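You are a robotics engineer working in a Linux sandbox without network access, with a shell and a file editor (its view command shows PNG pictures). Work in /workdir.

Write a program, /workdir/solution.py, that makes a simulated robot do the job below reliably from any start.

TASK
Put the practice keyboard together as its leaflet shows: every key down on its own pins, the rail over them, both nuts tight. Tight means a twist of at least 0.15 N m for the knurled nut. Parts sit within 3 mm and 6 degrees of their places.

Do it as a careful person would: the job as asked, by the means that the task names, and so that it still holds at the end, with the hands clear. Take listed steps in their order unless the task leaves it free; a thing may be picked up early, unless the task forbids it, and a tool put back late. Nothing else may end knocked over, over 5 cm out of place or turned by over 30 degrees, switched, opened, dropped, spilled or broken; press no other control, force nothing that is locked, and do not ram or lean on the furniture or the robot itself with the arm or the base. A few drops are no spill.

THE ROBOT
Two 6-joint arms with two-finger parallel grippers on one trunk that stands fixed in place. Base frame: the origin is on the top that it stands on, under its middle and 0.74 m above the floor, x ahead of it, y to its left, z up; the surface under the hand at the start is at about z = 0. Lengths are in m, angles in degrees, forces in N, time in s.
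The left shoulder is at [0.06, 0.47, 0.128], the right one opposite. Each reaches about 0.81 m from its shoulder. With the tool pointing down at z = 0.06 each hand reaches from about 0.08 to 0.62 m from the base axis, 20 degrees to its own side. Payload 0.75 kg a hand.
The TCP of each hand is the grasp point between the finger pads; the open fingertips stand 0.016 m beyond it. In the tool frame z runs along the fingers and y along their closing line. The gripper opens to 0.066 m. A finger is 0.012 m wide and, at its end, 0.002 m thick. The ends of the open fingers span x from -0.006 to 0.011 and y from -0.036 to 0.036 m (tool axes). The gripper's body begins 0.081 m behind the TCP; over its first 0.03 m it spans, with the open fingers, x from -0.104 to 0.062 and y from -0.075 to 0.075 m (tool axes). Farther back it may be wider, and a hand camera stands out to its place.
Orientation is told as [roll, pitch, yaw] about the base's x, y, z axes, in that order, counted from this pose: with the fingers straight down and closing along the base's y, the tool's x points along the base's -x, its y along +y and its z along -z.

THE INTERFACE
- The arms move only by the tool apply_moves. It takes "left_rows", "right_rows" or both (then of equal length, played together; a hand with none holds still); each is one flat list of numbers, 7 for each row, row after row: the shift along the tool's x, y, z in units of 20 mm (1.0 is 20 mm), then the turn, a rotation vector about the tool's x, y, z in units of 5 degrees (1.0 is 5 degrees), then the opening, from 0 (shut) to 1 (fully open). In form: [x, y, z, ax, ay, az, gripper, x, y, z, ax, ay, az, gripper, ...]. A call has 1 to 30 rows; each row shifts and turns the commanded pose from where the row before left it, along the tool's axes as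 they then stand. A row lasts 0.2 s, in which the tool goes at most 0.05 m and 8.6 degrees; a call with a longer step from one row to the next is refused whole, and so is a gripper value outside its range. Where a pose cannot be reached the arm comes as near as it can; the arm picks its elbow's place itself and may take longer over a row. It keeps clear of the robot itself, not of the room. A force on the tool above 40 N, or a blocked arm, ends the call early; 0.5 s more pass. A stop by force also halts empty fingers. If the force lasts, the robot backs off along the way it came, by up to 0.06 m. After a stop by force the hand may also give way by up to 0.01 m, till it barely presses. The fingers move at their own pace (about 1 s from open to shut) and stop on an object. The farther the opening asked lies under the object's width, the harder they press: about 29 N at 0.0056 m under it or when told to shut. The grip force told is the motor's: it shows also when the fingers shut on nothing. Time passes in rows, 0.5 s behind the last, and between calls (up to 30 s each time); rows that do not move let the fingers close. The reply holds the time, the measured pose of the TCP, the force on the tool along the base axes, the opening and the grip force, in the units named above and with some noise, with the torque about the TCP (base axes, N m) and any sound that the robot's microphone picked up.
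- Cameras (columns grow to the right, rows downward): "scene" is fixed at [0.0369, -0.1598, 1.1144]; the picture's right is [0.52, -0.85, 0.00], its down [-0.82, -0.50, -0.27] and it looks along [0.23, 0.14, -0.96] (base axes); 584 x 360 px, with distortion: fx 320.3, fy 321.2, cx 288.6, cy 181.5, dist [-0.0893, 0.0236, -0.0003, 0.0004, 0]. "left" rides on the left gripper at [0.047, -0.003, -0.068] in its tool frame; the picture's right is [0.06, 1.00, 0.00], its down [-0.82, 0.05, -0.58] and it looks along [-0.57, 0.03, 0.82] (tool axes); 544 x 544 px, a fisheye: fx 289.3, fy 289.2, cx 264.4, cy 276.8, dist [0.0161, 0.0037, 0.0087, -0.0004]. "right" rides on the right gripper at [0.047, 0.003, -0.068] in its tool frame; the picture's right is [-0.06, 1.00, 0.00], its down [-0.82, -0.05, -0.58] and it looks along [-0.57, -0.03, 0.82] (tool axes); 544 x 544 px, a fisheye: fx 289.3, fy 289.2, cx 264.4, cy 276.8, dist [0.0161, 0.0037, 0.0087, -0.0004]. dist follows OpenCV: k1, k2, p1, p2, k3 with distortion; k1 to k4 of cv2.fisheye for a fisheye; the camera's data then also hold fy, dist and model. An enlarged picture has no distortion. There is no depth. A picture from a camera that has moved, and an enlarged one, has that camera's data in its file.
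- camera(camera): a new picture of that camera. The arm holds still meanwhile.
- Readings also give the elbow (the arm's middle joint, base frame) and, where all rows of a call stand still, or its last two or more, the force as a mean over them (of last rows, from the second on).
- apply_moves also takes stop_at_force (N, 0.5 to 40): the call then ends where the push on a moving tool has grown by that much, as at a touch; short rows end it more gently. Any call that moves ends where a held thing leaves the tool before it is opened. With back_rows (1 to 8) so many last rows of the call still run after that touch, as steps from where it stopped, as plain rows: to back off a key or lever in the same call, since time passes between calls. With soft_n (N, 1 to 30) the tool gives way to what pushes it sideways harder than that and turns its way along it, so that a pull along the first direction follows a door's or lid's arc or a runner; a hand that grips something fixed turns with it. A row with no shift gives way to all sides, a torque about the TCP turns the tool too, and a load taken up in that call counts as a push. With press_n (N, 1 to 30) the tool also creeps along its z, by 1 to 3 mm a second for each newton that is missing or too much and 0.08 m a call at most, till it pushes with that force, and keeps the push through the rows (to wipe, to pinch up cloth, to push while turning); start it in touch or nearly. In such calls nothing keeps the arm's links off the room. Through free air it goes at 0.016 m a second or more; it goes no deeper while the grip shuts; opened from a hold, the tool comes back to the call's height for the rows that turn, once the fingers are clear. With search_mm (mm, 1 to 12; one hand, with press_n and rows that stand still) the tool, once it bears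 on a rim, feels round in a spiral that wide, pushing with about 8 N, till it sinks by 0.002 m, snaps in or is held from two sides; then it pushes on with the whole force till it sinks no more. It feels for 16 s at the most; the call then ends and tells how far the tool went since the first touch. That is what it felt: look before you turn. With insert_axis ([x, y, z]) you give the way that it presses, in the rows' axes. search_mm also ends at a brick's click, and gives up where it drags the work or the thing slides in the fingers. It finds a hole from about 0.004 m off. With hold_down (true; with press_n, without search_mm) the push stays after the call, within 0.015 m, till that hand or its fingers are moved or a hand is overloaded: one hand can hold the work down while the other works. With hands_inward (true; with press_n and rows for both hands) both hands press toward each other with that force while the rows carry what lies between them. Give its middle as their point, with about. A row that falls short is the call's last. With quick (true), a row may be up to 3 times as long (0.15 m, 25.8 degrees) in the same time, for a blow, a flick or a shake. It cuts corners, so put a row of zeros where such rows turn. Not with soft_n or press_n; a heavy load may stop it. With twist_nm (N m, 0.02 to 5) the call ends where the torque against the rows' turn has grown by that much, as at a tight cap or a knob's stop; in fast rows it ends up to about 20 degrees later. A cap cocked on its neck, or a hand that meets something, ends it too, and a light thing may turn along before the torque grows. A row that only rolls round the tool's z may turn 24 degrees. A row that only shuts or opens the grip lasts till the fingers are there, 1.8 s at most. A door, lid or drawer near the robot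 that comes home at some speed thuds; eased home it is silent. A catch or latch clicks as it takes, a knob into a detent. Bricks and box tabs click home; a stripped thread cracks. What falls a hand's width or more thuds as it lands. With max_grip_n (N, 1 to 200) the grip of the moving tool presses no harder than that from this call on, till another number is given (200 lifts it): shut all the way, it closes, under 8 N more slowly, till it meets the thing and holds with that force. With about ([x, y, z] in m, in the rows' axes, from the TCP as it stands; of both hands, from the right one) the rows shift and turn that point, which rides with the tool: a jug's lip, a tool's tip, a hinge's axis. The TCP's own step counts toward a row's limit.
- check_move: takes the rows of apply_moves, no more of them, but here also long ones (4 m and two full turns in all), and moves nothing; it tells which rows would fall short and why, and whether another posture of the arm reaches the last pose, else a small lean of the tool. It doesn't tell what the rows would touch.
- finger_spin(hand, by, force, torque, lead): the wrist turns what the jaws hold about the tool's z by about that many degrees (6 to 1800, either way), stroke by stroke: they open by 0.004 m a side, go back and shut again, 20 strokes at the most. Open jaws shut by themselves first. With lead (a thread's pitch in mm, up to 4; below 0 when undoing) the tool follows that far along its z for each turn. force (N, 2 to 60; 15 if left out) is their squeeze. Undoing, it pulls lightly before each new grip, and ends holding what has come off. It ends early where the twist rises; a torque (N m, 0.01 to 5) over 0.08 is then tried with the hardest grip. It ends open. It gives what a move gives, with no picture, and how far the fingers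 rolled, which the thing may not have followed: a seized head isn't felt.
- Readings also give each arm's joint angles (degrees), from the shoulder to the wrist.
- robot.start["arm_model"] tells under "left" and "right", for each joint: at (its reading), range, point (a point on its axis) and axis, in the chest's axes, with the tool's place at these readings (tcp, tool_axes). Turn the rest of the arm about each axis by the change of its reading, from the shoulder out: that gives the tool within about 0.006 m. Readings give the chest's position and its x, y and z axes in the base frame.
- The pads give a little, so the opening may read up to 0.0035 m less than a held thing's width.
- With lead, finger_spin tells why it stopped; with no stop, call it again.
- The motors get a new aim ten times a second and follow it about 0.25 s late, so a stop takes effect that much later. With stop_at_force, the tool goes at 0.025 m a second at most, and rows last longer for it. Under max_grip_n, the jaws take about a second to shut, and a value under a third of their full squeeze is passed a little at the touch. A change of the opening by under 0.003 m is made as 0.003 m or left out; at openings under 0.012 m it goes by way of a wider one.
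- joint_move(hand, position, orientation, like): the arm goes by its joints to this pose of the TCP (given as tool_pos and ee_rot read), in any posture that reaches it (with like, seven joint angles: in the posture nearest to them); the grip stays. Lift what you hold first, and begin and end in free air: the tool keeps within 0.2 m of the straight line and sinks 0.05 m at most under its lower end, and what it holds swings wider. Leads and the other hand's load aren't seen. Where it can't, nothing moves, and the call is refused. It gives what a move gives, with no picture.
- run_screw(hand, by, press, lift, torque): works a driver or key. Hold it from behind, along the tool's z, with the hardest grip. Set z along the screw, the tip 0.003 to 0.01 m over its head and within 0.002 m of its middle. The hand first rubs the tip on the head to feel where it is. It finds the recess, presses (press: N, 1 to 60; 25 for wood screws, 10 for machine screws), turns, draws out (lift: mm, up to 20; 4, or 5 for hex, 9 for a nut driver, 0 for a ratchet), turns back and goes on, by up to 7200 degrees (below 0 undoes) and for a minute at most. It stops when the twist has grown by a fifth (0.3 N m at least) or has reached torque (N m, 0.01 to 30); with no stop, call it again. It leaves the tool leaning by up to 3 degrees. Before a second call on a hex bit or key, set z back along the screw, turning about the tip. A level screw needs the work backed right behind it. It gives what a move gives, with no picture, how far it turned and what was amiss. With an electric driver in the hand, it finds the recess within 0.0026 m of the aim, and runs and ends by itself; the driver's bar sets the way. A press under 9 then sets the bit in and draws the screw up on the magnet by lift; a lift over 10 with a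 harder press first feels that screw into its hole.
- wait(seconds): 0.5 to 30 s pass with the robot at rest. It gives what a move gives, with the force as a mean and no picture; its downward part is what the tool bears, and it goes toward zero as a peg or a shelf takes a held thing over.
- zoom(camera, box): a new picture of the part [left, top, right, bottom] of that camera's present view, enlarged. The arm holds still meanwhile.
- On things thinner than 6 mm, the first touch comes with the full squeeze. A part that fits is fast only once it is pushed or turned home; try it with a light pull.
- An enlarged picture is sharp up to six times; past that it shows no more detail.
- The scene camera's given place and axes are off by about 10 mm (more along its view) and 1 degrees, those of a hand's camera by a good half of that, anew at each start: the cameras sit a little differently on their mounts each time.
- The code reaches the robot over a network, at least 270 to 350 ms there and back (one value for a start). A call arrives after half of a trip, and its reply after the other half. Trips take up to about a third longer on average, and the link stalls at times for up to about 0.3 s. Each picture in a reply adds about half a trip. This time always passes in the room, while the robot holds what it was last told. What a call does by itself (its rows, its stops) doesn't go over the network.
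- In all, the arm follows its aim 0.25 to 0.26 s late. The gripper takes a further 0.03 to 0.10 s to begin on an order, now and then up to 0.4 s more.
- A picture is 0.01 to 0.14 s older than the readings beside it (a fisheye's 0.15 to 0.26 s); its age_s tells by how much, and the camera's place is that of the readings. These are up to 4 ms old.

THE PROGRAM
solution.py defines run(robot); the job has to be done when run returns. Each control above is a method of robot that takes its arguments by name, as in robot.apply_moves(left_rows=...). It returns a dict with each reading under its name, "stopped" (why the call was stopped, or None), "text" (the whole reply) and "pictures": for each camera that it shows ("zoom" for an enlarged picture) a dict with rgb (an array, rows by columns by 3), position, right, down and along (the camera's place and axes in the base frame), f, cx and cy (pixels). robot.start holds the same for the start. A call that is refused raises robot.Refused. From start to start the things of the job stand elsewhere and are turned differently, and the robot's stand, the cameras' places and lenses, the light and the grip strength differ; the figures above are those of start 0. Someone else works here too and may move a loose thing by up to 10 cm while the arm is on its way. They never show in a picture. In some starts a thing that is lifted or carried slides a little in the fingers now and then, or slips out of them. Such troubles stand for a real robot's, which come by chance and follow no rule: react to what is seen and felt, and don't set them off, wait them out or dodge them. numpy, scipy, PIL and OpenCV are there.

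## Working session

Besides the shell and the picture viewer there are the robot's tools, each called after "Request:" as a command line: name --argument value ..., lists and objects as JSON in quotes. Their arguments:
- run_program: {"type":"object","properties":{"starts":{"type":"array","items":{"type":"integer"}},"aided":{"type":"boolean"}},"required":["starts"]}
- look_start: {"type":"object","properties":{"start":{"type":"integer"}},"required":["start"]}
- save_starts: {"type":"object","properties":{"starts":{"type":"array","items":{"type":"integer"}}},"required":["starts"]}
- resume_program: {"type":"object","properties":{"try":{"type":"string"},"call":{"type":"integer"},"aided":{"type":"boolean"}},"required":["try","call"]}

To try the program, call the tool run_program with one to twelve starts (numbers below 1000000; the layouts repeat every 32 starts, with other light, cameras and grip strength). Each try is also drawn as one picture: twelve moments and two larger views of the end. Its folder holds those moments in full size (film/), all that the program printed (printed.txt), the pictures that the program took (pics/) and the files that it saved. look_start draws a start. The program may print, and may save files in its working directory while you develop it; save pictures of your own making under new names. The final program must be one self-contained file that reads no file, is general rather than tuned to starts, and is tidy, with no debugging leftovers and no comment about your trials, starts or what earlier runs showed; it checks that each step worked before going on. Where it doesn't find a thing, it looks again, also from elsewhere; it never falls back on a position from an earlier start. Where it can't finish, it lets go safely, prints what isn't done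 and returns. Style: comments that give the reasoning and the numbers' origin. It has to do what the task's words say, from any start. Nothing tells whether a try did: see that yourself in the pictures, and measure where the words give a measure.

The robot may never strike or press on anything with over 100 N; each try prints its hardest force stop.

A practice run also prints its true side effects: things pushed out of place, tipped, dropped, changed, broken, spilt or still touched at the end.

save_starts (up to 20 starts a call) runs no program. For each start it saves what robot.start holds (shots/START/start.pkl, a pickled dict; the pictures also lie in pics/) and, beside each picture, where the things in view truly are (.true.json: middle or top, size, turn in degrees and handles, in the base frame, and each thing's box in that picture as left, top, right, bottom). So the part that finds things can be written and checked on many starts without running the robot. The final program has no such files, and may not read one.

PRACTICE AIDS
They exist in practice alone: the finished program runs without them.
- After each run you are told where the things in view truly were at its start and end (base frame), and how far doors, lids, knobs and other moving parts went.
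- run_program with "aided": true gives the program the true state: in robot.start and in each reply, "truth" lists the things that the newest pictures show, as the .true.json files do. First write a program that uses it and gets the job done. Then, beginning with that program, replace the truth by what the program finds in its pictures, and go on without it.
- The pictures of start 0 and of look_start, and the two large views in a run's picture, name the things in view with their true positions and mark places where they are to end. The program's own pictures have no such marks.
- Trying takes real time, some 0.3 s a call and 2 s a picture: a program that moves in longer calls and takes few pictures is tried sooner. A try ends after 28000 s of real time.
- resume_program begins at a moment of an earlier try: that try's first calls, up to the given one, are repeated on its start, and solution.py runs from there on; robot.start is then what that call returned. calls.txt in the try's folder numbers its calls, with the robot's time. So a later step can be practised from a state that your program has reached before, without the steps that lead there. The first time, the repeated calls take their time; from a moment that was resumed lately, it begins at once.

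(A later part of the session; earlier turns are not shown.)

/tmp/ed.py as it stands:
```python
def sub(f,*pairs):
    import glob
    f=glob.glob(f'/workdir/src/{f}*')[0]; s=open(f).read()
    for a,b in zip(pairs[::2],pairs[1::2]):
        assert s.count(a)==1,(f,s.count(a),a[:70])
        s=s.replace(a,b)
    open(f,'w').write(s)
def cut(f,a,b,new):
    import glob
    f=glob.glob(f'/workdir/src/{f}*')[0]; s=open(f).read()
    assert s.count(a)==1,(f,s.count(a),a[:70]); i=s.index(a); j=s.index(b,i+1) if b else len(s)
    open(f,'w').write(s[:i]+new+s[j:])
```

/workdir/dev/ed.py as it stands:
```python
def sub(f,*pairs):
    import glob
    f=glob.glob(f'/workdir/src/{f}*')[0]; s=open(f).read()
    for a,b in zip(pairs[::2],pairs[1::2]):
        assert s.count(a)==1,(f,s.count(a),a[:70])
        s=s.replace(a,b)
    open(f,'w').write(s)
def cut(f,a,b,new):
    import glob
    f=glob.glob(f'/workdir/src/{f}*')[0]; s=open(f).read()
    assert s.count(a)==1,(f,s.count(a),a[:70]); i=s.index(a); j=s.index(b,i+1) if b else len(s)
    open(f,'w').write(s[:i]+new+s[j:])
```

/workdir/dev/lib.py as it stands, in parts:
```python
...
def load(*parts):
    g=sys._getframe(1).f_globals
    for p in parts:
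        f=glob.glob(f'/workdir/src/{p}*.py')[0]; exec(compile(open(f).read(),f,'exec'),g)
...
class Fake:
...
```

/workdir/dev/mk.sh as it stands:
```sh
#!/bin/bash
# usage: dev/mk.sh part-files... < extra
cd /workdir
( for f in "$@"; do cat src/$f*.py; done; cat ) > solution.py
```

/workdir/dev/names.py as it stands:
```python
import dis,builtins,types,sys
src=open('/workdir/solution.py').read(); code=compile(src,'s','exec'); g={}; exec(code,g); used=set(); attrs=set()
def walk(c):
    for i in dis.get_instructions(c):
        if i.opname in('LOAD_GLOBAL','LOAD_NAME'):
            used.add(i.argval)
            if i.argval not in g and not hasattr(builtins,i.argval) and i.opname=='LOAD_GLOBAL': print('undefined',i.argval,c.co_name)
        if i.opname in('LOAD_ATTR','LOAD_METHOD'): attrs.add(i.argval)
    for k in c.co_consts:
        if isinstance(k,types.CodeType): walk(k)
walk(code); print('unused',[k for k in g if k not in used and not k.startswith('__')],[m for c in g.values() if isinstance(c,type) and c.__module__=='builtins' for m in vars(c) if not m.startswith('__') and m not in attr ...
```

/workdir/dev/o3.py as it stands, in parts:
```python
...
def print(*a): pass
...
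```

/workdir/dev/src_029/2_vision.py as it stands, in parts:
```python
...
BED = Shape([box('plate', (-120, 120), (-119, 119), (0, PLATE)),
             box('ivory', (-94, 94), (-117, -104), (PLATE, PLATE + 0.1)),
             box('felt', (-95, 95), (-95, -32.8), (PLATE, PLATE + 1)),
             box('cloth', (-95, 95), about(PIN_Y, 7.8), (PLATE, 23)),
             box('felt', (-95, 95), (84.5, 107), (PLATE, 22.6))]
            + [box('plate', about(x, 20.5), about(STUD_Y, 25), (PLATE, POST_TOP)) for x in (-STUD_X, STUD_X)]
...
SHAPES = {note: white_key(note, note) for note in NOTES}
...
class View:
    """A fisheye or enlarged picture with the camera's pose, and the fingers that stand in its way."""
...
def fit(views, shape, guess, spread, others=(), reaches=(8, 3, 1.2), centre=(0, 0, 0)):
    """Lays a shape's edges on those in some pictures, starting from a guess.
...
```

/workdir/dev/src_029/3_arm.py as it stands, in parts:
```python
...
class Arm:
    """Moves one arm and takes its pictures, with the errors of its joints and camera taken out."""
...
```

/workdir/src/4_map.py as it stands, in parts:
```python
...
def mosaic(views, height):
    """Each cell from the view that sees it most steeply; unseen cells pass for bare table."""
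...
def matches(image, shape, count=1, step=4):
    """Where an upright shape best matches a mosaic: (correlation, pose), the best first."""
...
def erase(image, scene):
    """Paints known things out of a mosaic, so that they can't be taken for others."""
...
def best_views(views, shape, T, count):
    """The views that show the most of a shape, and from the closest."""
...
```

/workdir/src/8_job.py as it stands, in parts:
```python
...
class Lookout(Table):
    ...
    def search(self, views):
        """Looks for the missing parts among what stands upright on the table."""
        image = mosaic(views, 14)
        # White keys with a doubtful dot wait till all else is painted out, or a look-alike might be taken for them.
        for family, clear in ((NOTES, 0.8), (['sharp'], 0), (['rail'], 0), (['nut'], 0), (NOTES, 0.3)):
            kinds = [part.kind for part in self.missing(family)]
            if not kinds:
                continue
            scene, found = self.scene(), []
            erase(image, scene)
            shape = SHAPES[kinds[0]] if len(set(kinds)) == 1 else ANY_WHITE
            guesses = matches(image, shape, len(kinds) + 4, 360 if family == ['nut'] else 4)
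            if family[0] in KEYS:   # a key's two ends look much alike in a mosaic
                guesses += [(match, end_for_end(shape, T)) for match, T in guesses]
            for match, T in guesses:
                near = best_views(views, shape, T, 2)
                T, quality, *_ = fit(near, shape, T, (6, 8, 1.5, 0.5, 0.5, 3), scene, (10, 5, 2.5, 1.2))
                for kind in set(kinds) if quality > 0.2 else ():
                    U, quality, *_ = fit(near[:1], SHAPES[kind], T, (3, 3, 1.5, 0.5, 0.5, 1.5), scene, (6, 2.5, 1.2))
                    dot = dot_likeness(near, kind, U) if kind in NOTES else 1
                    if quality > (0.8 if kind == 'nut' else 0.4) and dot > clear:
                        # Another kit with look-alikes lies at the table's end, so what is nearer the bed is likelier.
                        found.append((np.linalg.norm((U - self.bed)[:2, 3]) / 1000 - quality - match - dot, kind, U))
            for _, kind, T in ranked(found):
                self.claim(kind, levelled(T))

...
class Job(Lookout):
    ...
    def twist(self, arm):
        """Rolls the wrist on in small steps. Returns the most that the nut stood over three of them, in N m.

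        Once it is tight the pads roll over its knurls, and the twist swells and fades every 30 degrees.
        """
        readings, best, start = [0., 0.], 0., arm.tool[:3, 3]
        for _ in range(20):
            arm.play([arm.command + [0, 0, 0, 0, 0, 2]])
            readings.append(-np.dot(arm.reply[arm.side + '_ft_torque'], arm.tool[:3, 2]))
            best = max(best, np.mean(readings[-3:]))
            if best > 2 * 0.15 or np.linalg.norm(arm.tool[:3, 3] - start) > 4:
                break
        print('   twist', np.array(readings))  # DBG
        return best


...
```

View /workdir/pics/m.png

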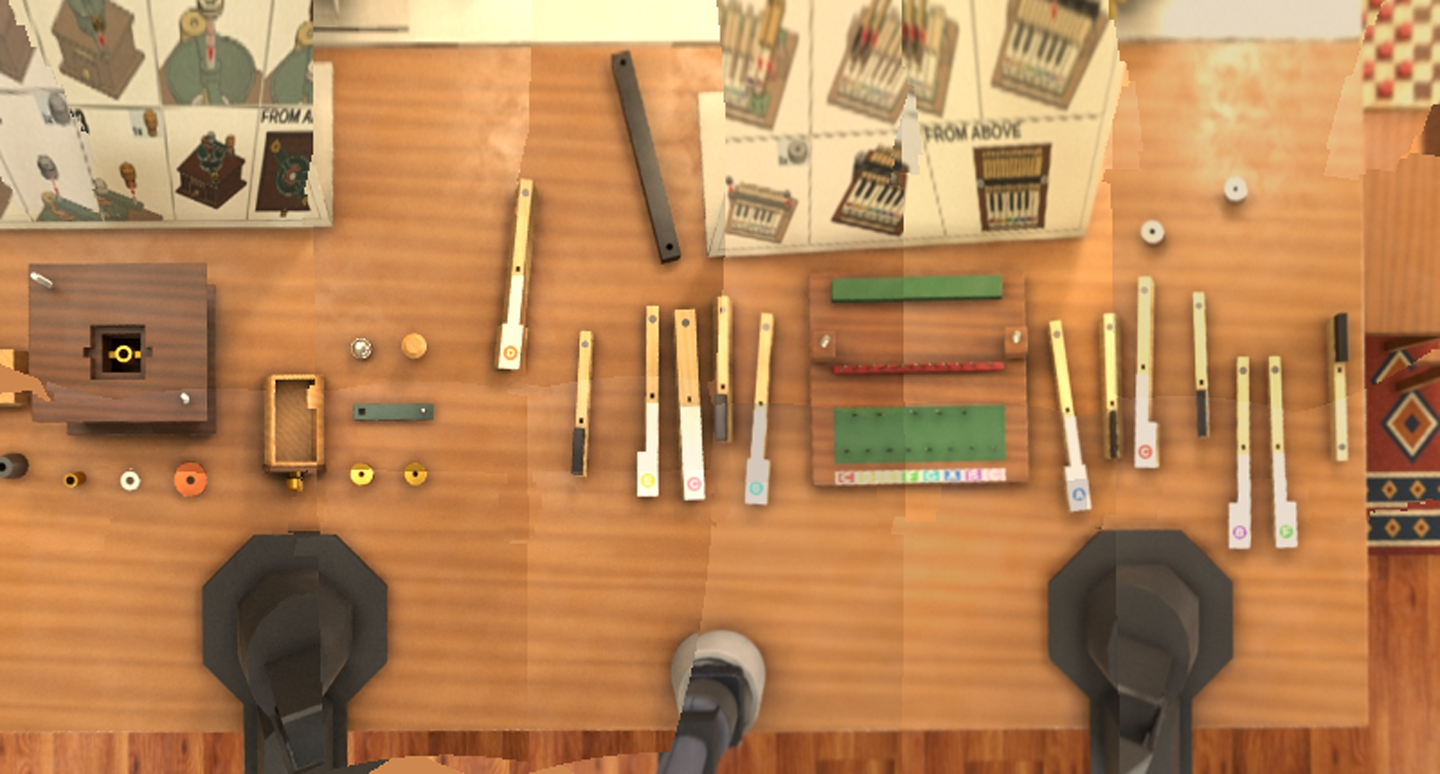

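```bash
cd /workdir; cat > dev/o4.py <<'E'
import sys; sys.path.insert(0,'dev')
from lib import *
import builtins,gc
load(1,2,3,4,5,6,7,8)
for run in sys.argv[1:]:
    try:
        S=pickle.load(open(run+'/states.pkl','rb'))[0]
        st=int(run.split('start')[1]); log=pickle.load(open(run+'/log.pkl','rb'))[:S['n']+1]
    except Exception as e: continue
    if not S['n'] or log[0]['tag']: continue
    A={s:Arm(Fake(st),s) for s in ('left','right')}
    for a,(e,_,_) in zip(A.values(),S['arms']): a.errors=e
    sv=[]
    for l in log[:S['n']-18]:
        l['pic']['rgb']=cv2.imdecode(l['jpg'],1)[...,::-1]; A[l['side']].width=l['width']; sv.append(View(l['pic'],A[l['side']],l['q']))
    scene=[(BED,S['bed'])]+[(SHAPES[k],T) for k,T,_ in S['parts'] if T is not None and k!='nut']
    im=mosaic(sv,14); erase(im,scene); sh=SHAPES['nut']; out=[]
    for m,T in matches(im,sh,12,360):
        near=best_views(sv,sh,T,2)
        W,q,*_=fit(near,sh,T,(6,8,1.5,.5,.5,3),scene,(10,5,2.5,1.2))
        U,q2,*_=fit(near[:1],sh,W,(3,3,1.5,.5,.5,1.5),scene,(6,2.5,1.2))
        known=any(k=='nut' and X is not None and np.linalg.norm((X-U)[:2,3])<6 for k,X,_ in S['parts'])
        out.append('%s%.2f/%.2f/%.2f@%d,%d'%('*'*known,m,q,q2,*U[:2,3]))
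    print(run[5:],st%32,' '.join(o for i,o in enumerate(out) if i<3 or float(o.split('/')[2][:4])>0.6),flush=True)
E
OMP_NUM_THREADS=1 timeout 570 python3 dev/o4.py runs/029* runs/028* runs/024* runs/023*
```

```text
029_start166 6 *0.90/1.00/0.99@481,-374 0.90/0.64/0.68@232,748 *0.89/0.99/1.00@462,-183
029_start167 7 0.90/0.59/0.61@225,749 *0.88/0.99/1.00@488,-472 *0.86/0.90/0.83@547,-381
029_start170 10 *0.88/0.98/1.00@459,-223 *0.84/0.95/1.00@588,-252 0.78/0.55/0.61@365,596
029_start171 11 0.90/0.61/0.69@218,653 *0.88/0.96/0.95@475,-550 *0.86/0.95/1.00@511,-471 0.72/0.54/0.65@364,399 0.62/0.51/0.90@234,794
029_start173 13 *0.89/0.98/0.99@479,-131 *0.85/0.90/1.00@584,-322 0.81/0.56/0.61@363,595
029_start175 15 *0.89/0.94/1.00@516,-499 *0.89/0.99/0.98@400,-653 0.87/0.63/0.67@225,656 0.74/0.56/0.69@370,397
029_start176 16 *0.90/0.99/0.98@471,-384 0.89/0.58/0.58@223,654 *0.88/0.99/1.00@485,-645 0.58/0.70/0.71@236,795
029_start177 17 *0.89/0.96/0.97@420,-188 *0.86/0.95/0.91@522,-411 0.73/0.45/0.49@372,598
029_start183 23 0.90/0.63/0.62@231,747 *0.88/1.00/1.00@467,-250 *0.87/0.99/0.98@470,-127
029_start188 28 *0.90/0.86/0.94@417,-251 *0.89/0.94/0.94@418,-306 0.74/0.44/0.42@360,596
029_start189 29 *0.91/0.96/0.95@415,-115 *0.91/0.98/0.97@402,-237 0.77/0.39/0.38@486,119
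029_start190 30 *0.89/1.00/0.99@502,-480 0.84/0.56/0.67@225,654 0.75/0.65/0.79@548,-574 0.51/0.86/0.86@239,798
028_start130 2 *0.91/0.96/0.97@467,-554 0.90/0.54/0.57@227,651 *0.83/0.81/0.84@598,-543 0.65/0.74/0.86@242,795
028_start133 5 *0.89/0.95/0.93@425,-356 *0.86/0.99/0.98@444,-433 0.65/0.60/0.74@170,795
028_start146 18 0.89/0.73/0.68@224,750 *0.89/0.92/0.90@469,-362 0.83/0.73/0.78@571,-387
024_start130 2 *0.91/0.96/0.97@466,-554 0.91/0.56/0.63@227,652 0.83/0.80/0.81@597,-543 *0.64/0.72/0.90@242,795
024_start133 5 *0.88/0.94/0.96@425,-356 *0.86/0.99/0.98@444,-433 0.66/0.59/0.63@168,799
024_start135 7 0.90/0.50/0.54@227,748 *0.89/0.96/1.00@488,-472 *0.85/0.98/0.99@545,-381
024_start139 11 0.87/0.52/0.51@220,652 0.80/0.25/0.43@367,337 *0.77/0.92/0.98@476,-551 *0.76/0.64/0.99@511,-472 0.63/0.81/0.83@235,795
024_start143 15 *0.90/0.97/0.97@402,-652 0.88/0.61/0.68@225,654 *0.87/0.99/1.00@518,-498 0.61/0.64/0.70@240,794
024_start144 16 *0.91/0.99/0.98@472,-383 *0.89/0.99/1.00@487,-643 0.89/0.57/0.66@222,650 0.60/0.68/0.68@236,795
024_start145 17 *0.87/0.99/0.99@420,-188 *0.84/0.98/0.96@522,-411 0.69/0.33/0.36@371,598
024_start146 18 0.89/0.77/0.78@224,749 *0.88/0.96/0.98@469,-363 *0.83/0.82/0.84@571,-387
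024_start151 23 *0.91/0.96/1.00@467,-251 *0.89/0.92/0.98@471,-128 0.85/0.71/0.69@232,747
024_start156 28 *0.91/0.89/0.99@417,-250 *0.89/0.94/0.98@417,-305 0.76/0.42/0.45@359,596
024_start157 29 *0.91/0.97/0.95@416,-116 *0.90/0.98/0.97@402,-238 0.79/0.47/0.56@370,597
024_start158 30 *0.88/1.00/1.00@503,-481 0.87/0.53/0.64@224,654 0.77/0.49/0.54@371,398 *0.76/0.95/1.00@550,-574
023_start100 4 *0.88/1.00/1.00@477,-198 *0.88/0.97/1.00@541,-344 0.71/0.50/0.60@367,597
023_start101 5 *0.91/0.95/0.95@424,-356 *0.89/1.00/1.00@443,-434 0.67/0.32/0.37@318,544 0.63/0.48/0.75@168,799
023_start102 6 0.88/0.69/0.68@229,747 *0.88/0.99/0.99@482,-374 *0.86/0.99/0.98@462,-183
023_start103 7 *0.90/1.00/1.00@487,-473 0.89/0.59/0.64@226,752 *0.88/1.00/1.00@546,-381
023_start104 8 *0.88/0.98/0.99@498,-301 *0.88/0.95/0.99@495,-361 0.74/0.45/0.45@375,600
023_start105 9 *0.85/0.91/1.00@531,-330 *0.79/0.85/0.90@598,-378 0.73/0.60/0.67@363,600
023_start107 11 *0.91/0.96/0.98@475,-552 0.90/0.65/0.76@223,653 *0.89/1.00/1.00@510,-473 0.77/0.48/0.65@366,398 0.55/0.49/0.67@234,794
023_start108 12 0.90/0.67/0.63@230,747 *0.90/0.97/0.96@431,-294 *0.88/0.95/0.98@474,-362
023_start124 28 *0.90/0.93/0.97@417,-250 *0.87/0.93/0.93@418,-306 0.71/0.48/0.47@359,597
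023_start97 1 *0.91/0.77/1.00@475,-33 *0.88/0.95/1.00@586,-266 0.79/0.47/0.50@360,600
023_start98 2 *0.89/0.99/0.97@467,-555 0.86/0.54/0.61@227,653 *0.83/0.81/0.78@599,-544 0.62/0.54/0.68@242,795
```

```bash
cd /workdir; python3 - <<'E'
import sys; sys.path.insert(0,'dev')
from ed import *
sub(8,"""                    if quality > (0.8 if kind == 'nut' else 0.4) and dot > clear:
""","""                    # Any small round thing has much of a nut's outline, so more is asked of that.
                    if quality > 0.4 and dot > clear and (kind != 'nut' or quality > 0.8 and match > 0.7):
""",
"""            if best > 2 * 0.15 or np""","""            # Twice what is asked for is plenty. A hand that has been pushed aside has lost its hold.
            if best > 0.3 or np""")
E
cat dev/x2.py | dev/mk.sh 1 2 3 4 5 6 7 8; python3 dev/names.py; cp -r src dev/src_030
```

```text
unused [] []
```

Request:
run_program --starts '[192,193,195,196,200,201,204,206,211,212,213,221]' --aided true

```text
start 192: the program ran to its end; ended at 1722 s after 809 calls; force stops 0; side effects: none; picture: runs/030_start192/film.png
truly, at the start (base frame, m): key bed middle [0.305, -0.025, 0.038], turned -99.0 degrees; red dot key middle [0.324, -0.293, 0.009], turned 94.0 degrees; sharp key middle [0.318, 0.201, 0.014], turned -89.0 degrees; orange dot key middle [0.32, 0.385, 0.009], turned -90.0 degrees; sharp key middle [0.268, -0.243, 0.014], turned -87.0 degrees; yellow dot key middle [0.308, 0.327, 0.009], turned -101.0 degrees; green dot key middle [0.299, -0.454, 0.009], turned -93.0 degrees; sharp key middle [0.354, -0.505, 0.014], turned 100.0 degrees; teal dot key middle [0.333, 0.15, 0.009], turned -87.0 degrees; sharp key middle [0.4, 0.46, 0.014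], turned -106.0 degrees; blue dot key middle [0.32, -0.193, 0.009], turned -90.0 degrees; sharp key middle [0.354, -0.339, 0.014], turned -87.0 degrees; purple dot key middle [0.28, -0.387, 0.009], turned -84.0 degrees; pink dot key middle [0.292, 0.255, 0.009], turned -82.0 degrees; key stop rail middle [0.475, 0.265, 0.006], turned -90.0 degrees; knurled nut middle [0.571, -0.351, 0.007], turned 68.0 degrees
truly, at the end (base frame, m): key bed middle [0.305, -0.025, 0.038], turned -98.0 degrees; red dot key middle [0.32, 0.056, 0.033], turned -99.0 degrees; sharp key middle [0.345, 0.042, 0.038], turned -99.0 degrees; orange dot key middle [0.318, 0.032, 0.033], turned -99.0 degrees; sharp key middle [0.329, -0.052, 0.038], turned -98.0 degrees; yellow dot key middle [0.314, 0.009, 0.033], turned -98.0 degrees; green dot key middle [0.31, -0.014, 0.033], turned -99.0 degrees; sharp key middle [0.326, -0.079, 0.038], turned -98.0 degrees; teal dot key middle [0.306, -0.037, 0.033], turned -98.0 degrees; sharp key middle [0.34, 0.015, 0.038], turned -99.0 degrees; blue dot key middle [0.303, -0.061, 0.033], turned -98.0 degrees; sharp key middle [0.334, -0.026, 0.038], turned -98.0 degrees; purple dot key middle [0.301, -0.083, 0.033], turned -98.0 degrees; pink dot key middle [0.295, -0.107, 0.033], turned -98.0 degrees; key stop rail middle [0.337, -0.029, 0.055], turned -98.0 degrees; knurled nut middle [0.32, -0.136, 0.068], turned -98.0 degrees
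rail: it is not where it was @ 137
The keyboard is together and both nuts are tight. @ 183
cpu 130

start 193: the program ran to its end; ended at 1813 s after 830 calls; force stops 0; side effects: none; picture: runs/030_start193/film.png
truly, at the start (base frame, m): key bed middle [0.243, -0.01, 0.038], turned -179.0 degrees; red dot key middle [0.301, -0.297, 0.009], turned -86.0 degrees; sharp key middle [0.304, 0.205, 0.014], turned -84.0 degrees; orange dot key middle [0.284, 0.391, 0.009], turned -85.0 degrees; sharp key middle [0.35, -0.217, 0.014], turned -87.0 degrees; yellow dot key middle [0.3, 0.473, 0.009], turned 85.0 degrees; green dot key middle [0.299, -0.456, 0.009], turned -91.0 degrees; sharp key middle [0.441, -0.514, 0.014], turned 94.0 degrees; teal dot key middle [0.32, 0.143, 0.009], turned -90.0 degrees; sharp key middle [0.346, 0.325, 0.014], turned -72.0 degrees; blue dot key middle [0.304, -0.167, 0.009], turned -94.0 degrees; sharp key middle [0.469, -0.255, 0.014], turned 1.0 degrees; purple dot key middle [0.411, -0.395, 0.009], turned -91.0 degrees; pink dot key middle [0.241, 0.26, 0.009], turned -86.0 degrees; key stop rail middle [0.453, 0.303, 0.006], turned -89.0 degrees; knurled nut middle [0.468, -0.041, 0.007], turned -78.0 degrees
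truly, at the end (base frame, m): key bed middle [0.243, -0.009, 0.038], turned -179.0 degrees; red dot key middle [0.326, -0.011, 0.033], turned -179.0 degrees; sharp key middle [0.317, -0.036, 0.038], turned -180.0 degrees; orange dot key middle [0.302, -0.012, 0.033], turned -179.0 degrees; sharp key middle [0.22, -0.038, 0.038], turned -179.0 degrees; yellow dot key middle [0.279, -0.012, 0.033], turned -179.0 degrees; green dot key middle [0.256, -0.013, 0.033], turned -179.0 degrees; sharp key middle [0.194, -0.039, 0.038], turned -179.0 degrees; teal dot key middle [0.232, -0.012, 0.033], turned -179.0 degrees; sharp key middle [0.248, -0.037, 0.038], turned -179.0 degrees; blue dot key middle [0.209, -0.013, 0.033], turned -179.0 degrees; sharp key middle [0.289, -0.037, 0.038], turned -179.0 degrees; purple dot key middle [0.185, -0.013, 0.033], turned -179.0 degrees; pink dot key middle [0.162, -0.013, 0.033], turned -179.0 degrees; key stop rail middle [0.245, -0.041, 0.055], turned 1.0 degrees; knurled nut middle [0.352, -0.039, 0.068], turned 136.0 degrees
nut: the arm did not follow @ 168
nut: the arm did not follow @ 168
The keyboard is together and both nuts are tight. @ 183
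cpu 120

start 195: the program ran to its end; ended at 1697 s after 790 calls; force stops 0; side effects: none; picture: runs/030_start195/film.png
truly, at the start (base frame, m): key bed middle [0.325, -0.03, 0.038], turned -91.0 degrees; red dot key middle [0.303, -0.285, 0.009], turned -86.0 degrees; sharp key middle [0.345, 0.192, 0.014], turned -90.0 degrees; orange dot key middle [0.314, 0.428, 0.009], turned -79.0 degrees; sharp key middle [0.345, -0.242, 0.014], turned -90.0 degrees; yellow dot key middle [0.286, 0.287, 0.009], turned -90.0 degrees; green dot key middle [0.335, -0.44, 0.009], turned -85.0 degrees; sharp key middle [0.36, -0.489, 0.014], turned -91.0 degrees; teal dot key middle [0.341, 0.15, 0.009], turned -94.0 degrees; sharp key middle [0.311, 0.346, 0.014], turned -84.0 degrees; blue dot key middle [0.328, -0.19, 0.009], turned -88.0 degrees; sharp key middle [0.378, -0.341, 0.014], turned 86.0 degrees; purple dot key middle [0.308, -0.383, 0.009], turned -93.0 degrees; pink dot key middle [0.321, 0.231, 0.009], turned -92.0 degrees; key stop rail middle [0.502, 0.352, 0.006], turned -80.0 degrees; knurled nut middle [0.589, -0.284, 0.007], turned 59.0 degrees
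truly, at the end (base frame, m): key bed middle [0.325, -0.03, 0.038], turned -91.0 degrees; red dot key middle [0.33, 0.052, 0.033], turned -92.0 degrees; sharp key middle [0.354, 0.014, 0.038], turned -91.0 degrees; orange dot key middle [0.329, 0.028, 0.033], turned -92.0 degrees; sharp key middle [0.353, -0.028, 0.038], turned -91.0 degrees; yellow dot key middle [0.328, 0.005, 0.033], turned -91.0 degrees; green dot key middle [0.328, -0.019, 0.033], turned -91.0 degrees; sharp key middle [0.352, -0.081, 0.038], turned -91.0 degrees; teal dot key middle [0.327, -0.042, 0.033], turned -91.0 degrees; sharp key middle [0.354, 0.042, 0.038], turned -91.0 degrees; blue dot key middle [0.327, -0.066, 0.033], turned -91.0 degrees; sharp key middle [0.353, -0.055, 0.038], turned -91.0 degrees; purple dot key middle [0.327, -0.089, 0.033], turned -91.0 degrees; pink dot key middle [0.327, -0.113, 0.033], turned -91.0 degrees; key stop rail middle [0.356, -0.031, 0.055], turned -91.0 degrees; knurled nut middle [0.353, -0.139, 0.068], turned -97.0 degrees
The keyboard is together and both nuts are tight. @ 179
cpu 154

start 196: the program ran to its end; ended at 1742 s after 801 calls; force stops 0; side effects: none; picture: runs/030_start196/film.png
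truly, at the start (base frame, m): key bed middle [0.313, -0.02, 0.038], turned -92.0 degrees; red dot key middle [0.32, -0.278, 0.009], turned -90.0 degrees; sharp key middle [0.363, 0.197, 0.014], turned -90.0 degrees; orange dot key middle [0.344, 0.423, 0.009], turned 93.0 degrees; sharp key middle [0.33, -0.239, 0.014], turned -88.0 degrees; yellow dot key middle [0.311, 0.291, 0.009], turned -89.0 degrees; green dot key middle [0.33, -0.441, 0.009], turned -86.0 degrees; sharp key middle [0.36, -0.489, 0.014], turned -93.0 degrees; teal dot key middle [0.233, 0.156, 0.009], turned -88.0 degrees; sharp key middle [0.32, 0.343, 0.014], turned -94.0 degrees; blue dot key middle [0.274, -0.195, 0.009], turned -85.0 degrees; sharp key middle [0.39, -0.327, 0.014], turned -95.0 degrees; purple dot key middle [0.304, -0.384, 0.009], turned -97.0 degrees; pink dot key middle [0.295, 0.239, 0.009], turned -88.0 degrees; key stop rail middle [0.56, 0.31, 0.006], turned -134.0 degrees; knurled nut middle [0.479, -0.199, 0.007], turned 2.0 degrees
truly, at the end (base frame, m): key bed middle [0.313, -0.021, 0.038], turned -92.0 degrees; red dot key middle [0.32, 0.061, 0.033], turned -92.0 degrees; sharp key middle [0.343, 0.023, 0.038], turned -92.0 degrees; orange dot key middle [0.318, 0.038, 0.033], turned -93.0 degrees; sharp key middle [0.34, -0.046, 0.038], turned -92.0 degrees; yellow dot key middle [0.317, 0.014, 0.033], turned -92.0 degrees; green dot key middle [0.317, -0.009, 0.033], turned -92.0 degrees; sharp key middle [0.34, -0.073, 0.038], turned -92.0 degrees; teal dot key middle [0.315, -0.032, 0.033], turned -92.0 degrees; sharp key middle [0.346, 0.052, 0.038], turned -92.0 degrees; blue dot key middle [0.314, -0.056, 0.033], turned -92.0 degrees; sharp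 key middle [0.343, -0.019, 0.038], turned -92.0 degrees; purple dot key middle [0.313, -0.08, 0.033], turned -92.0 degrees; pink dot key middle [0.313, -0.103, 0.033], turned -92.0 degrees; key stop rail middle [0.343, -0.021, 0.055], turned 88.0 degrees; knurled nut middle [0.34, -0.13, 0.068], turned -163.0 degrees
The keyboard is together and both nuts are tight. @ 182
cpu 127

start 200: the program ran to its end; ended at 1516 s after 698 calls; force stops 0; side effects: pk rail is still touched; picture: runs/030_start200/film.png
truly, at the start (base frame, m): key bed middle [0.317, -0.027, 0.038], turned -97.0 degrees; red dot key middle [0.312, -0.294, 0.009], turned -92.0 degrees; sharp key middle [0.294, 0.192, 0.014], turned -93.0 degrees; orange dot key middle [0.273, 0.393, 0.009], turned -88.0 degrees; sharp key middle [0.268, -0.236, 0.014], turned -94.0 degrees; yellow dot key middle [0.333, 0.309, 0.009], turned -90.0 degrees; green dot key middle [0.336, -0.429, 0.009], turned -85.0 degrees; sharp key middle [0.443, -0.49, 0.014], turned -81.0 degrees; teal dot key middle [0.298, 0.137, 0.009], turned -92.0 degrees; sharp key middle [0.278, 0.346, 0.014], turned 92.0 degrees; blue dot key middle [0.32, -0.193, 0.009], turned -90.0 degrees; sharp key middle [0.341, -0.341, 0.014], turned -87.0 degrees; purple dot key middle [0.275, -0.38, 0.009], turned -91.0 degrees; pink dot key middle [0.327, 0.234, 0.009], turned -91.0 degrees; key stop rail middle [0.55, 0.369, 0.006], turned -125.0 degrees; knurled nut middle [0.488, -0.363, 0.007], turned 117.0 degrees
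truly, at the end (base frame, m): key bed middle [0.317, -0.027, 0.038], turned -97.0 degrees; red dot key middle [0.331, 0.054, 0.033], turned -97.0 degrees; sharp key middle [0.351, 0.013, 0.038], turned -98.0 degrees; orange dot key middle [0.328, 0.031, 0.033], turned -97.0 degrees; sharp key middle [0.343, -0.053, 0.038], turned -96.0 degrees; yellow dot key middle [0.325, 0.007, 0.033], turned -97.0 degrees; green dot key middle [0.322, -0.016, 0.033], turned -97.0 degrees; sharp key middle [0.34, -0.081, 0.038], turned -97.0 degrees; teal dot key middle [0.32, -0.039, 0.033], turned -96.0 degrees; sharp key middle [0.354, 0.041, 0.038], turned -98.0 degrees; blue dot key middle [0.316, -0.062, 0.033], turned -96.0 degrees; sharp key middle [0.347, -0.027, 0.038], turned -97.0 degrees; purple dot key middle [0.315, -0.085, 0.033], turned -96.0 degrees; pink dot key middle [0.31, -0.109, 0.033], turned -97.0 degrees; key stop rail middle [0.181, 0.025, 0.064], turned -110.0 degrees; knurled nut middle [0.488, -0.363, 0.007], turned 117.0 degrees
green: stopped in row 5 (right hand): the held thing left the tool; the commanded pose is now the measured one @ 63
green: stopped in row 7 (right hand): the held thing left the tool; the commanded pose is now the measured one @ 69
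pink: stopped in row 30 (left hand): the held thing left the tool; the commanded pose is now the measured one @ 114
sharp: stopped in row 4 (right hand): the held thing left the tool; the commanded pose is now the measured one @ 140
rail: it has turned too far in the fingers @ 174
rail: the arm did not follow @ 174
rail: the arm did not follow @ 174
rail: the arm did not follow @ 174
rail: the arm did not follow @ 174
rail: the arm did not follow @ 174
rail: the arm did not follow @ 174
Stopped: too many tries. Not done: rail, nut, nut @ 174
While taking the hands away: the arm did not follow @ 174
While taking the hands away: the arm did not follow @ 174
While taking the hands away: the arm did not follow @ 174
cpu 198

start 201: the program ran to its end; ended at 1783 s after 819 calls; force stops 0; side effects: none; picture: runs/030_start201/film.png
truly, at the start (base frame, m): key bed middle [0.309, -0.037, 0.038], turned -90.0 degrees; red dot key middle [0.382, -0.285, 0.009], turned -88.0 degrees; sharp key middle [0.306, 0.477, 0.014], turned 82.0 degrees; orange dot key middle [0.319, 0.385, 0.009], turned -90.0 degrees; sharp key middle [0.337, -0.246, 0.014], turned -88.0 degrees; yellow dot key middle [0.269, 0.299, 0.009], turned -90.0 degrees; green dot key middle [0.284, -0.437, 0.009], turned -89.0 degrees; sharp key middle [0.386, -0.492, 0.014], turned -85.0 degrees; teal dot key middle [0.271, 0.154, 0.009], turned -71.0 degrees; sharp key middle [0.345, 0.338, 0.014], turned -90.0 degrees; blue dot key middle [0.32, -0.204, 0.009], turned -90.0 degrees; sharp key middle [0.377, -0.328, 0.014], turned -93.0 degrees; purple dot key middle [0.276, -0.378, 0.009], turned -94.0 degrees; pink dot key middle [0.303, 0.252, 0.009], turned -89.0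 degrees; key stop rail middle [0.478, 0.259, 0.006], turned -88.0 degrees; knurled nut middle [0.526, -0.336, 0.007], turned -10.0 degrees
truly, at the end (base frame, m): key bed middle [0.308, -0.038, 0.038], turned -90.0 degrees; red dot key middle [0.311, 0.045, 0.033], turned -90.0 degrees; sharp key middle [0.336, -0.089, 0.038], turned -91.0 degrees; orange dot key middle [0.311, 0.021, 0.033], turned -90.0 degrees; sharp key middle [0.336, -0.034, 0.038], turned -90.0 degrees; yellow dot key middle [0.31, -0.002, 0.033], turned -90.0 degrees; green dot key middle [0.312, -0.026, 0.033], turned -91.0 degrees; sharp key middle [0.337, -0.061, 0.038], turned -90.0 degrees; teal dot key middle [0.31, -0.049, 0.033], turned -90.0 degrees; sharp key middle [0.336, 0.035, 0.038], turned -90.0 degrees; blue dot key middle [0.311, -0.073, 0.033], turned -90.0 degrees; sharp key middle [0.338, 0.007, 0.038], turned -90.0 degrees; purple dot key middle [0.311, -0.096, 0.033], turned -90.0 degrees; pink dot key middle [0.309, -0.12, 0.033], turned -90.0 degrees; key stop rail middle [0.339, -0.038, 0.055], turned -90.0 degrees; knurled nut middle [0.34, 0.07, 0.068], turned 53.0 degrees
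nut: it is not where it was @ 168
The keyboard is together and both nuts are tight. @ 191
cpu 126

start 204: the program ran to its end; ended at 2007 s after 931 calls; force stops 0; side effects: none; picture: runs/030_start204/film.png
truly, at the start (base frame, m): key bed middle [0.32, -0.121, 0.038], turned -83.0 degrees; red dot key middle [0.328, -0.391, 0.009], turned -94.0 degrees; sharp key middle [0.327, 0.089, 0.014], turned -90.0 degrees; orange dot key middle [0.329, 0.285, 0.009], turned -87.0 degrees; sharp key middle [0.345, -0.342, 0.014], turned -90.0 degrees; yellow dot key middle [0.322, 0.186, 0.009], turned -83.0 degrees; green dot key middle [0.261, -0.539, 0.009], turned -79.0 degrees; sharp key middle [0.351, -0.603, 0.014], turned -95.0 degrees; teal dot key middle [0.321, 0.053, 0.009], turned -91.0 degrees; sharp key middle [0.345, 0.238, 0.014], turned -90.0 degrees; blue dot key middle [0.25, -0.302, 0.009], turned -87.0 degrees; sharp key middle [0.345, -0.436, 0.014], turned -90.0 degrees; purple dot key middle [0.327, -0.476, 0.009], turned -89.0 degrees; pink dot key middle [0.32, 0.126, 0.009], turned -91.0 degrees; key stop rail middle [0.465, 0.182, 0.006], turned -92.0 degrees; knurled nut middle [0.435, -0.294, 0.007], turned 43.0 degrees
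truly, at the end (base frame, m): key bed middle [0.32, -0.121, 0.038], turned -82.0 degrees; red dot key middle [0.313, -0.039, 0.033], turned -83.0 degrees; sharp key middle [0.352, -0.141, 0.038], turned -82.0 degrees; orange dot key middle [0.316, -0.062, 0.033], turned -82.0 degrees; sharp key middle [0.338, -0.045, 0.038], turned -82.0 degrees; yellow dot key middle [0.319, -0.086, 0.033], turned -82.0 degrees; green dot key middle [0.322, -0.109, 0.033], turned -82.0 degrees; sharp key middle [0.343, -0.073, 0.038], turned -82.0 degrees; teal dot key middle [0.325, -0.132, 0.033], turned -82.0 degrees; sharp key middle [0.355, -0.167, 0.038], turned -82.0 degrees; blue dot key middle [0.328, -0.156, 0.033], turned -82.0 degrees; sharp key middle [0.347, -0.113, 0.038], turned -82.0 degrees; purple dot key middle [0.332, -0.179, 0.033], turned -83.0 degrees; pink dot key middle [0.334, -0.202, 0.033], turned -82.0 degrees; key stop rail middle [0.352, -0.116, 0.055], turned 98.0 degrees; knurled nut middle [0.337, -0.01, 0.068], turned -175.0 degrees
red: it is not where it was @ 38
nut: it has turned too far in the fingers @ 171
The keyboard is together and both nuts are tight. @ 207
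cpu 145

start 206: the program ran to its end; ended at 1714 s after 812 calls; force stops 0; side effects: none; picture: runs/030_start206/film.png
truly, at the start (base frame, m): key bed middle [0.329, -0.026, 0.038], turned -92.0 degrees; red dot key middle [0.293, -0.297, 0.009], turned -90.0 degrees; sharp key middle [0.333, 0.186, 0.014], turned -85.0 degrees; orange dot key middle [0.285, 0.423, 0.009], turned 69.0 degrees; sharp key middle [0.303, -0.258, 0.014], turned -86.0 degrees; yellow dot key middle [0.299, 0.287, 0.009], turned -81.0 degrees; green dot key middle [0.358, -0.449, 0.009], turned -93.0 degrees; sharp key middle [0.333, -0.497, 0.014], turned 88.0 degrees; teal dot key middle [0.3, 0.134, 0.009], turned -85.0 degrees; sharp key middle [0.345, 0.338, 0.014], turned -90.0 degrees; blue dot key middle [0.3, -0.204, 0.009], turned -88.0 degrees; sharp key middle [0.345, -0.336, 0.014], turned -90.0 degrees; purple dot key middle [0.338, -0.377, 0.009], turned -94.0 degrees; pink dot key middle [0.319, 0.232, 0.009], turned -90.0 degrees; key stop rail middle [0.456, 0.279, 0.006], turned -90.0 degrees; knurled nut middle [0.446, -0.299, 0.007], turned -1.0 degrees
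truly, at the end (base frame, m): key bed middle [0.327, -0.029, 0.038], turned -93.0 degrees; red dot key middle [0.335, 0.053, 0.033], turned -93.0 degrees; sharp key middle [0.358, 0.014, 0.038], turned -93.0 degrees; orange dot key middle [0.332, 0.029, 0.033], turned -93.0 degrees; sharp key middle [0.354, -0.054, 0.038], turned -93.0 degrees; yellow dot key middle [0.333, 0.006, 0.033], turned -93.0 degrees; green dot key middle [0.332, -0.017, 0.033], turned -92.0 degrees; sharp key middle [0.352, -0.08, 0.038], turned -92.0 degrees; teal dot key middle [0.33, -0.04, 0.033], turned -92.0 degrees; sharp key middle [0.36, 0.043, 0.038], turned -93.0 degrees; blue dot key middle [0.328, -0.064, 0.033], turned -93.0 degrees; sharp key middle [0.356, -0.027, 0.038], turned -92.0 degrees; purple dot key middle [0.327, -0.088, 0.033], turned -93.0 degrees; pink dot key middle [0.327, -0.111, 0.033], turned -93.0 degrees; key stop rail middle [0.357, -0.029, 0.055], turned 87.0 degrees; knurled nut middle [0.352, -0.138, 0.068], turned -170.0 degrees
red: stopped in row 5 (left hand): the held thing left the tool; the commanded pose is now the measured one @ 43
The keyboard is together and both nuts are tight. @ 185
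cpu 136

start 211: the program ran to its end; ended at 1891 s after 880 calls; force stops 0; side effects: none; picture: runs/030_start211/film.png
truly, at the start (base frame, m): key bed middle [0.241, -0.122, 0.038], turned -82.0 degrees; red dot key middle [0.254, -0.395, 0.009], turned -92.0 degrees; sharp key middle [0.272, 0.092, 0.014], turned -89.0 degrees; orange dot key middle [0.185, 0.325, 0.009], turned -101.0 degrees; sharp key middle [0.268, -0.352, 0.014], turned -87.0 degrees; yellow dot key middle [0.205, 0.182, 0.009], turned -87.0 degrees; green dot key middle [0.265, -0.544, 0.009], turned -84.0 degrees; sharp key middle [0.281, -0.596, 0.014], turned 87.0 degrees; teal dot key middle [0.241, 0.05, 0.009], turned -93.0 degrees; sharp key middle [0.146, 0.248, 0.014], turned 74.0 degrees; blue dot key middle [0.259, -0.294, 0.009], turned -91.0 degrees; sharp key middle [0.37, -0.434, 0.014], turned 92.0 degrees; purple dot key middle [0.299, -0.482, 0.009], turned -94.0 degrees; pink dot key middle [0.291, 0.131, 0.009], turned -92.0 degrees; key stop rail middle [0.433, 0.191, 0.006], turned -91.0 degrees; knurled nut middle [0.404, -0.531, 0.007], turned 85.0 degrees
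truly, at the end (base frame, m): key bed middle [0.24, -0.124, 0.038], turned -83.0 degrees; red dot key middle [0.232, -0.042, 0.033], turned -83.0 degrees; sharp key middle [0.27, -0.144, 0.038], turned -82.0 degrees; orange dot key middle [0.236, -0.065, 0.033], turned -83.0 degrees; sharp key middle [0.26, -0.048, 0.038], turned -82.0 degrees; yellow dot key middle [0.239, -0.088, 0.033], turned -82.0 degrees; green dot key middle [0.241, -0.112, 0.033], turned -83.0 degrees; sharp key middle [0.262, -0.076, 0.038], turned -82.0 degrees; teal dot key middle [0.244, -0.136, 0.033], turned -83.0 degrees; sharp key middle [0.274, -0.17, 0.038], turned -82.0 degrees; blue dot key middle [0.248, -0.159, 0.033], turned -83.0 degrees; sharp key middle [0.268, -0.117, 0.038], turned -83.0 degrees; purple dot key middle [0.251, -0.182, 0.033], turned -83.0 degrees; pink dot key middle [0.253, -0.205, 0.033], turned -83.0 degrees; key stop rail middle [0.27, -0.119, 0.055], turned -83.0 degrees; knurled nut middle [0.258, -0.013, 0.068], turned -60.0 degrees
red: it does not show in its place @ 46
The keyboard is together and both nuts are tight. @ 199
cpu 164

start 212: the program ran to its end; ended at 1859 s after 868 calls; force stops 0; side effects: none; picture: runs/030_start212/film.png
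truly, at the start (base frame, m): key bed middle [0.321, -0.021, 0.038], turned -94.0 degrees; red dot key middle [0.324, -0.261, 0.009], turned -82.0 degrees; sharp key middle [0.298, 0.184, 0.014], turned -91.0 degrees; orange dot key middle [0.331, 0.411, 0.009], turned -96.0 degrees; sharp key middle [0.482, -0.193, 0.014], turned -7.0 degrees; yellow dot key middle [0.314, 0.484, 0.009], turned 89.0 degrees; green dot key middle [0.293, -0.427, 0.009], turned -96.0 degrees; sharp key middle [0.317, -0.497, 0.014], turned -85.0 degrees; teal dot key middle [0.32, 0.143, 0.009], turned -90.0 degrees; sharp key middle [0.348, 0.331, 0.014], turned -80.0 degrees; blue dot key middle [0.334, -0.187, 0.009], turned -88.0 degrees; sharp key middle [0.325, -0.335, 0.014], turned 91.0 degrees; purple dot key middle [0.32, -0.378, 0.009], turned -90.0 degrees; pink dot key middle [0.233, 0.252, 0.009], turned -103.0 degrees; key stop rail middle [0.569, 0.323, 0.006], turned 144.0 degrees; knurled nut middle [0.513, -0.424, 0.007], turned 10.0 degrees
truly, at the end (base frame, m): key bed middle [0.32, -0.023, 0.038], turned -95.0 degrees; red dot key middle [0.331, 0.059, 0.033], turned -95.0 degrees; sharp key middle [0.351, 0.02, 0.038], turned -95.0 degrees; orange dot key middle [0.329, 0.035, 0.033], turned -95.0 degrees; sharp key middle [0.343, -0.076, 0.038], turned -95.0 degrees; yellow dot key middle [0.327, 0.012, 0.033], turned -95.0 degrees; green dot key middle [0.324, -0.012, 0.033], turned -95.0 degrees; sharp key middle [0.346, -0.049, 0.038], turned -95.0 degrees; teal dot key middle [0.322, -0.035, 0.033], turned -95.0 degrees; sharp key middle [0.354, 0.047, 0.038], turned -95.0 degrees; blue dot key middle [0.32, -0.059, 0.033], turned -95.0 degrees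; sharp key middle [0.348, -0.022, 0.038], turned -95.0 degrees; purple dot key middle [0.318, -0.082, 0.033], turned -95.0 degrees; pink dot key middle [0.315, -0.105, 0.033], turned -95.0 degrees; key stop rail middle [0.352, -0.027, 0.055], turned 85.0 degrees; knurled nut middle [0.361, 0.082, 0.068], turned 69.0 degrees
pink: it is not where it was @ 91
The keyboard is together and both nuts are tight. @ 194
cpu 139

start 213: the program ran to its end; ended at 1982 s after 902 calls; force stops 0; side effects: none; picture: runs/030_start213/film.png
truly, at the start (base frame, m): key bed middle [0.327, -0.063, 0.038], turned -91.0 degrees; red dot key middle [0.307, -0.339, 0.009], turned -94.0 degrees; sharp key middle [0.338, 0.145, 0.014], turned -92.0 degrees; orange dot key middle [0.262, 0.397, 0.009], turned -95.0 degrees; sharp key middle [0.325, -0.285, 0.014], turned -96.0 degrees; yellow dot key middle [0.326, 0.244, 0.009], turned -89.0 degrees; green dot key middle [0.31, -0.498, 0.009], turned -94.0 degrees; sharp key middle [0.39, -0.548, 0.014], turned -88.0 degrees; teal dot key middle [0.297, 0.097, 0.009], turned -86.0 degrees; sharp key middle [0.323, 0.282, 0.014], turned -92.0 degrees; blue dot key middle [0.267, -0.237, 0.009], turned -92.0 degrees; sharp key middle [0.379, -0.385, 0.014], turned -91.0 degrees; purple dot key middle [0.303, -0.445, 0.009], turned -89.0 degrees; pink dot key middle [0.299, 0.193, 0.009], turned -86.0 degrees; key stop rail middle [0.488, 0.229, 0.006], turned -90.0 degrees; knurled nut middle [0.452, -0.231, 0.007], turned 66.0 degrees
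truly, at the end (base frame, m): key bed middle [0.325, -0.064, 0.038], turned -91.0 degrees; red dot key middle [0.329, 0.019, 0.033], turned -90.0 degrees; sharp key middle [0.352, -0.115, 0.038], turned -91.0 degrees; orange dot key middle [0.329, -0.005, 0.033], turned -91.0 degrees; sharp key middle [0.352, -0.088, 0.038], turned -91.0 degrees; yellow dot key middle [0.329, -0.029, 0.033], turned -91.0 degrees; green dot key middle [0.328, -0.052, 0.033], turned -91.0 degrees; sharp key middle [0.353, -0.061, 0.038], turned -91.0 degrees; teal dot key middle [0.328, -0.076, 0.033], turned -91.0 degrees; sharp key middle [0.355, 0.008, 0.038], turned -91.0 degrees; blue dot key middle [0.328, -0.099, 0.033], turned -91.0 degrees; sharp key middle [0.354, -0.02, 0.038], turned -91.0 degrees; purple dot key middle [0.326, -0.123, 0.033], turned -91.0 degrees; pink dot key middle [0.326, -0.146, 0.033], turned -91.0 degrees; key stop rail middle [0.355, -0.063, 0.055], turned -91.0 degrees; knurled nut middle [0.357, 0.044, 0.068], turned 126.0 degrees
teal: stopped in row 5 (right hand): the held thing left the tool; the commanded pose is now the measured one @ 71
The keyboard is together and both nuts are tight. @ 211
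cpu 154

start 221: the program ran to its end; ended at 889 s after 394 calls; force stops 0; side effects: none; picture: runs/030_start221/film.png
truly, at the start (base frame, m): key bed middle [0.247, -0.041, 0.038], turned 89.0 degrees; red dot key middle [0.22, -0.237, 0.009], turned -88.0 degrees; sharp key middle [0.35, 0.198, 0.014], turned -89.0 degrees; orange dot key middle [0.331, 0.433, 0.009], turned -116.0 degrees; sharp key middle [0.577, -0.378, 0.014], turned 72.0 degrees; yellow dot key middle [0.468, -0.015, 0.009], turned 1.0 degrees; green dot key middle [0.309, -0.445, 0.009], turned 91.0 degrees; sharp key middle [0.342, -0.487, 0.014], turned -87.0 degrees; teal dot key middle [0.318, 0.145, 0.009], turned -83.0 degrees; sharp key middle [0.279, 0.336, 0.014], turned -79.0 degrees; blue dot key middle [0.339, -0.192, 0.009], turned -90.0 degrees; sharp key middle [0.221, -0.322, 0.014], turned -80.0 degrees; purple dot key middle [0.294, -0.386, 0.009], turned -80.0 degrees; pink dot key middle [0.302, 0.252, 0.009], turned -95.0 degrees; key stop rail middle [0.482, 0.226, 0.006], turned -87.0 degrees; knurled nut middle [0.415, -0.118, 0.007], turned -21.0 degrees
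truly, at the end (base frame, m): key bed middle [0.247, -0.041, 0.038], turned 89.0 degrees; red dot key middle [0.092, -0.132, 0.009], turned 1.0 degrees; sharp key middle [0.35, 0.198, 0.014], turned -89.0 degrees; orange dot key middle [0.331, 0.433, 0.009], turned -116.0 degrees; sharp key middle [0.577, -0.378, 0.014], turned 72.0 degrees; yellow dot key middle [0.468, -0.015, 0.009], turned 1.0 degrees; green dot key middle [0.309, -0.445, 0.009], turned 91.0 degrees; sharp key middle [0.342, -0.487, 0.014], turned -87.0 degrees; teal dot key middle [0.318, 0.145, 0.009], turned -83.0 degrees; sharp key middle [0.279, 0.336, 0.014], turned -79.0 degrees; blue dot key middle [0.339, -0.192, 0.009], turned -90.0 degrees; sharp key middle [0.221, -0.322, 0.014], turned -80.0 degrees; purple dot key middle [0.294, -0.386, 0.009], turned -80.0 degrees; pink dot key middle [0.302, 0.252, 0.009], turned -95.0 degrees; key stop rail middle [0.482, 0.226, 0.006], turned -87.0 degrees; knurled nut middle [0.415, -0.118, 0.007], turned -21.0 degrees
red: it has turned too far in the fingers @ 44
red: it has turned too far in the fingers @ 54
red: it has turned too far in the fingers @ 64
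red: it has turned too far in the fingers @ 74
red: it has turned too far in the fingers @ 84
red: it has turned too far in the fingers @ 94
red: it has turned too far in the fingers @ 104
Stopped: too many tries. Not done: red, orange, yellow, green, teal, blue, purple, pink, sharp, sharp, sharp, sharp, sharp, rail, nut, nut @ 104
cpu 113
```

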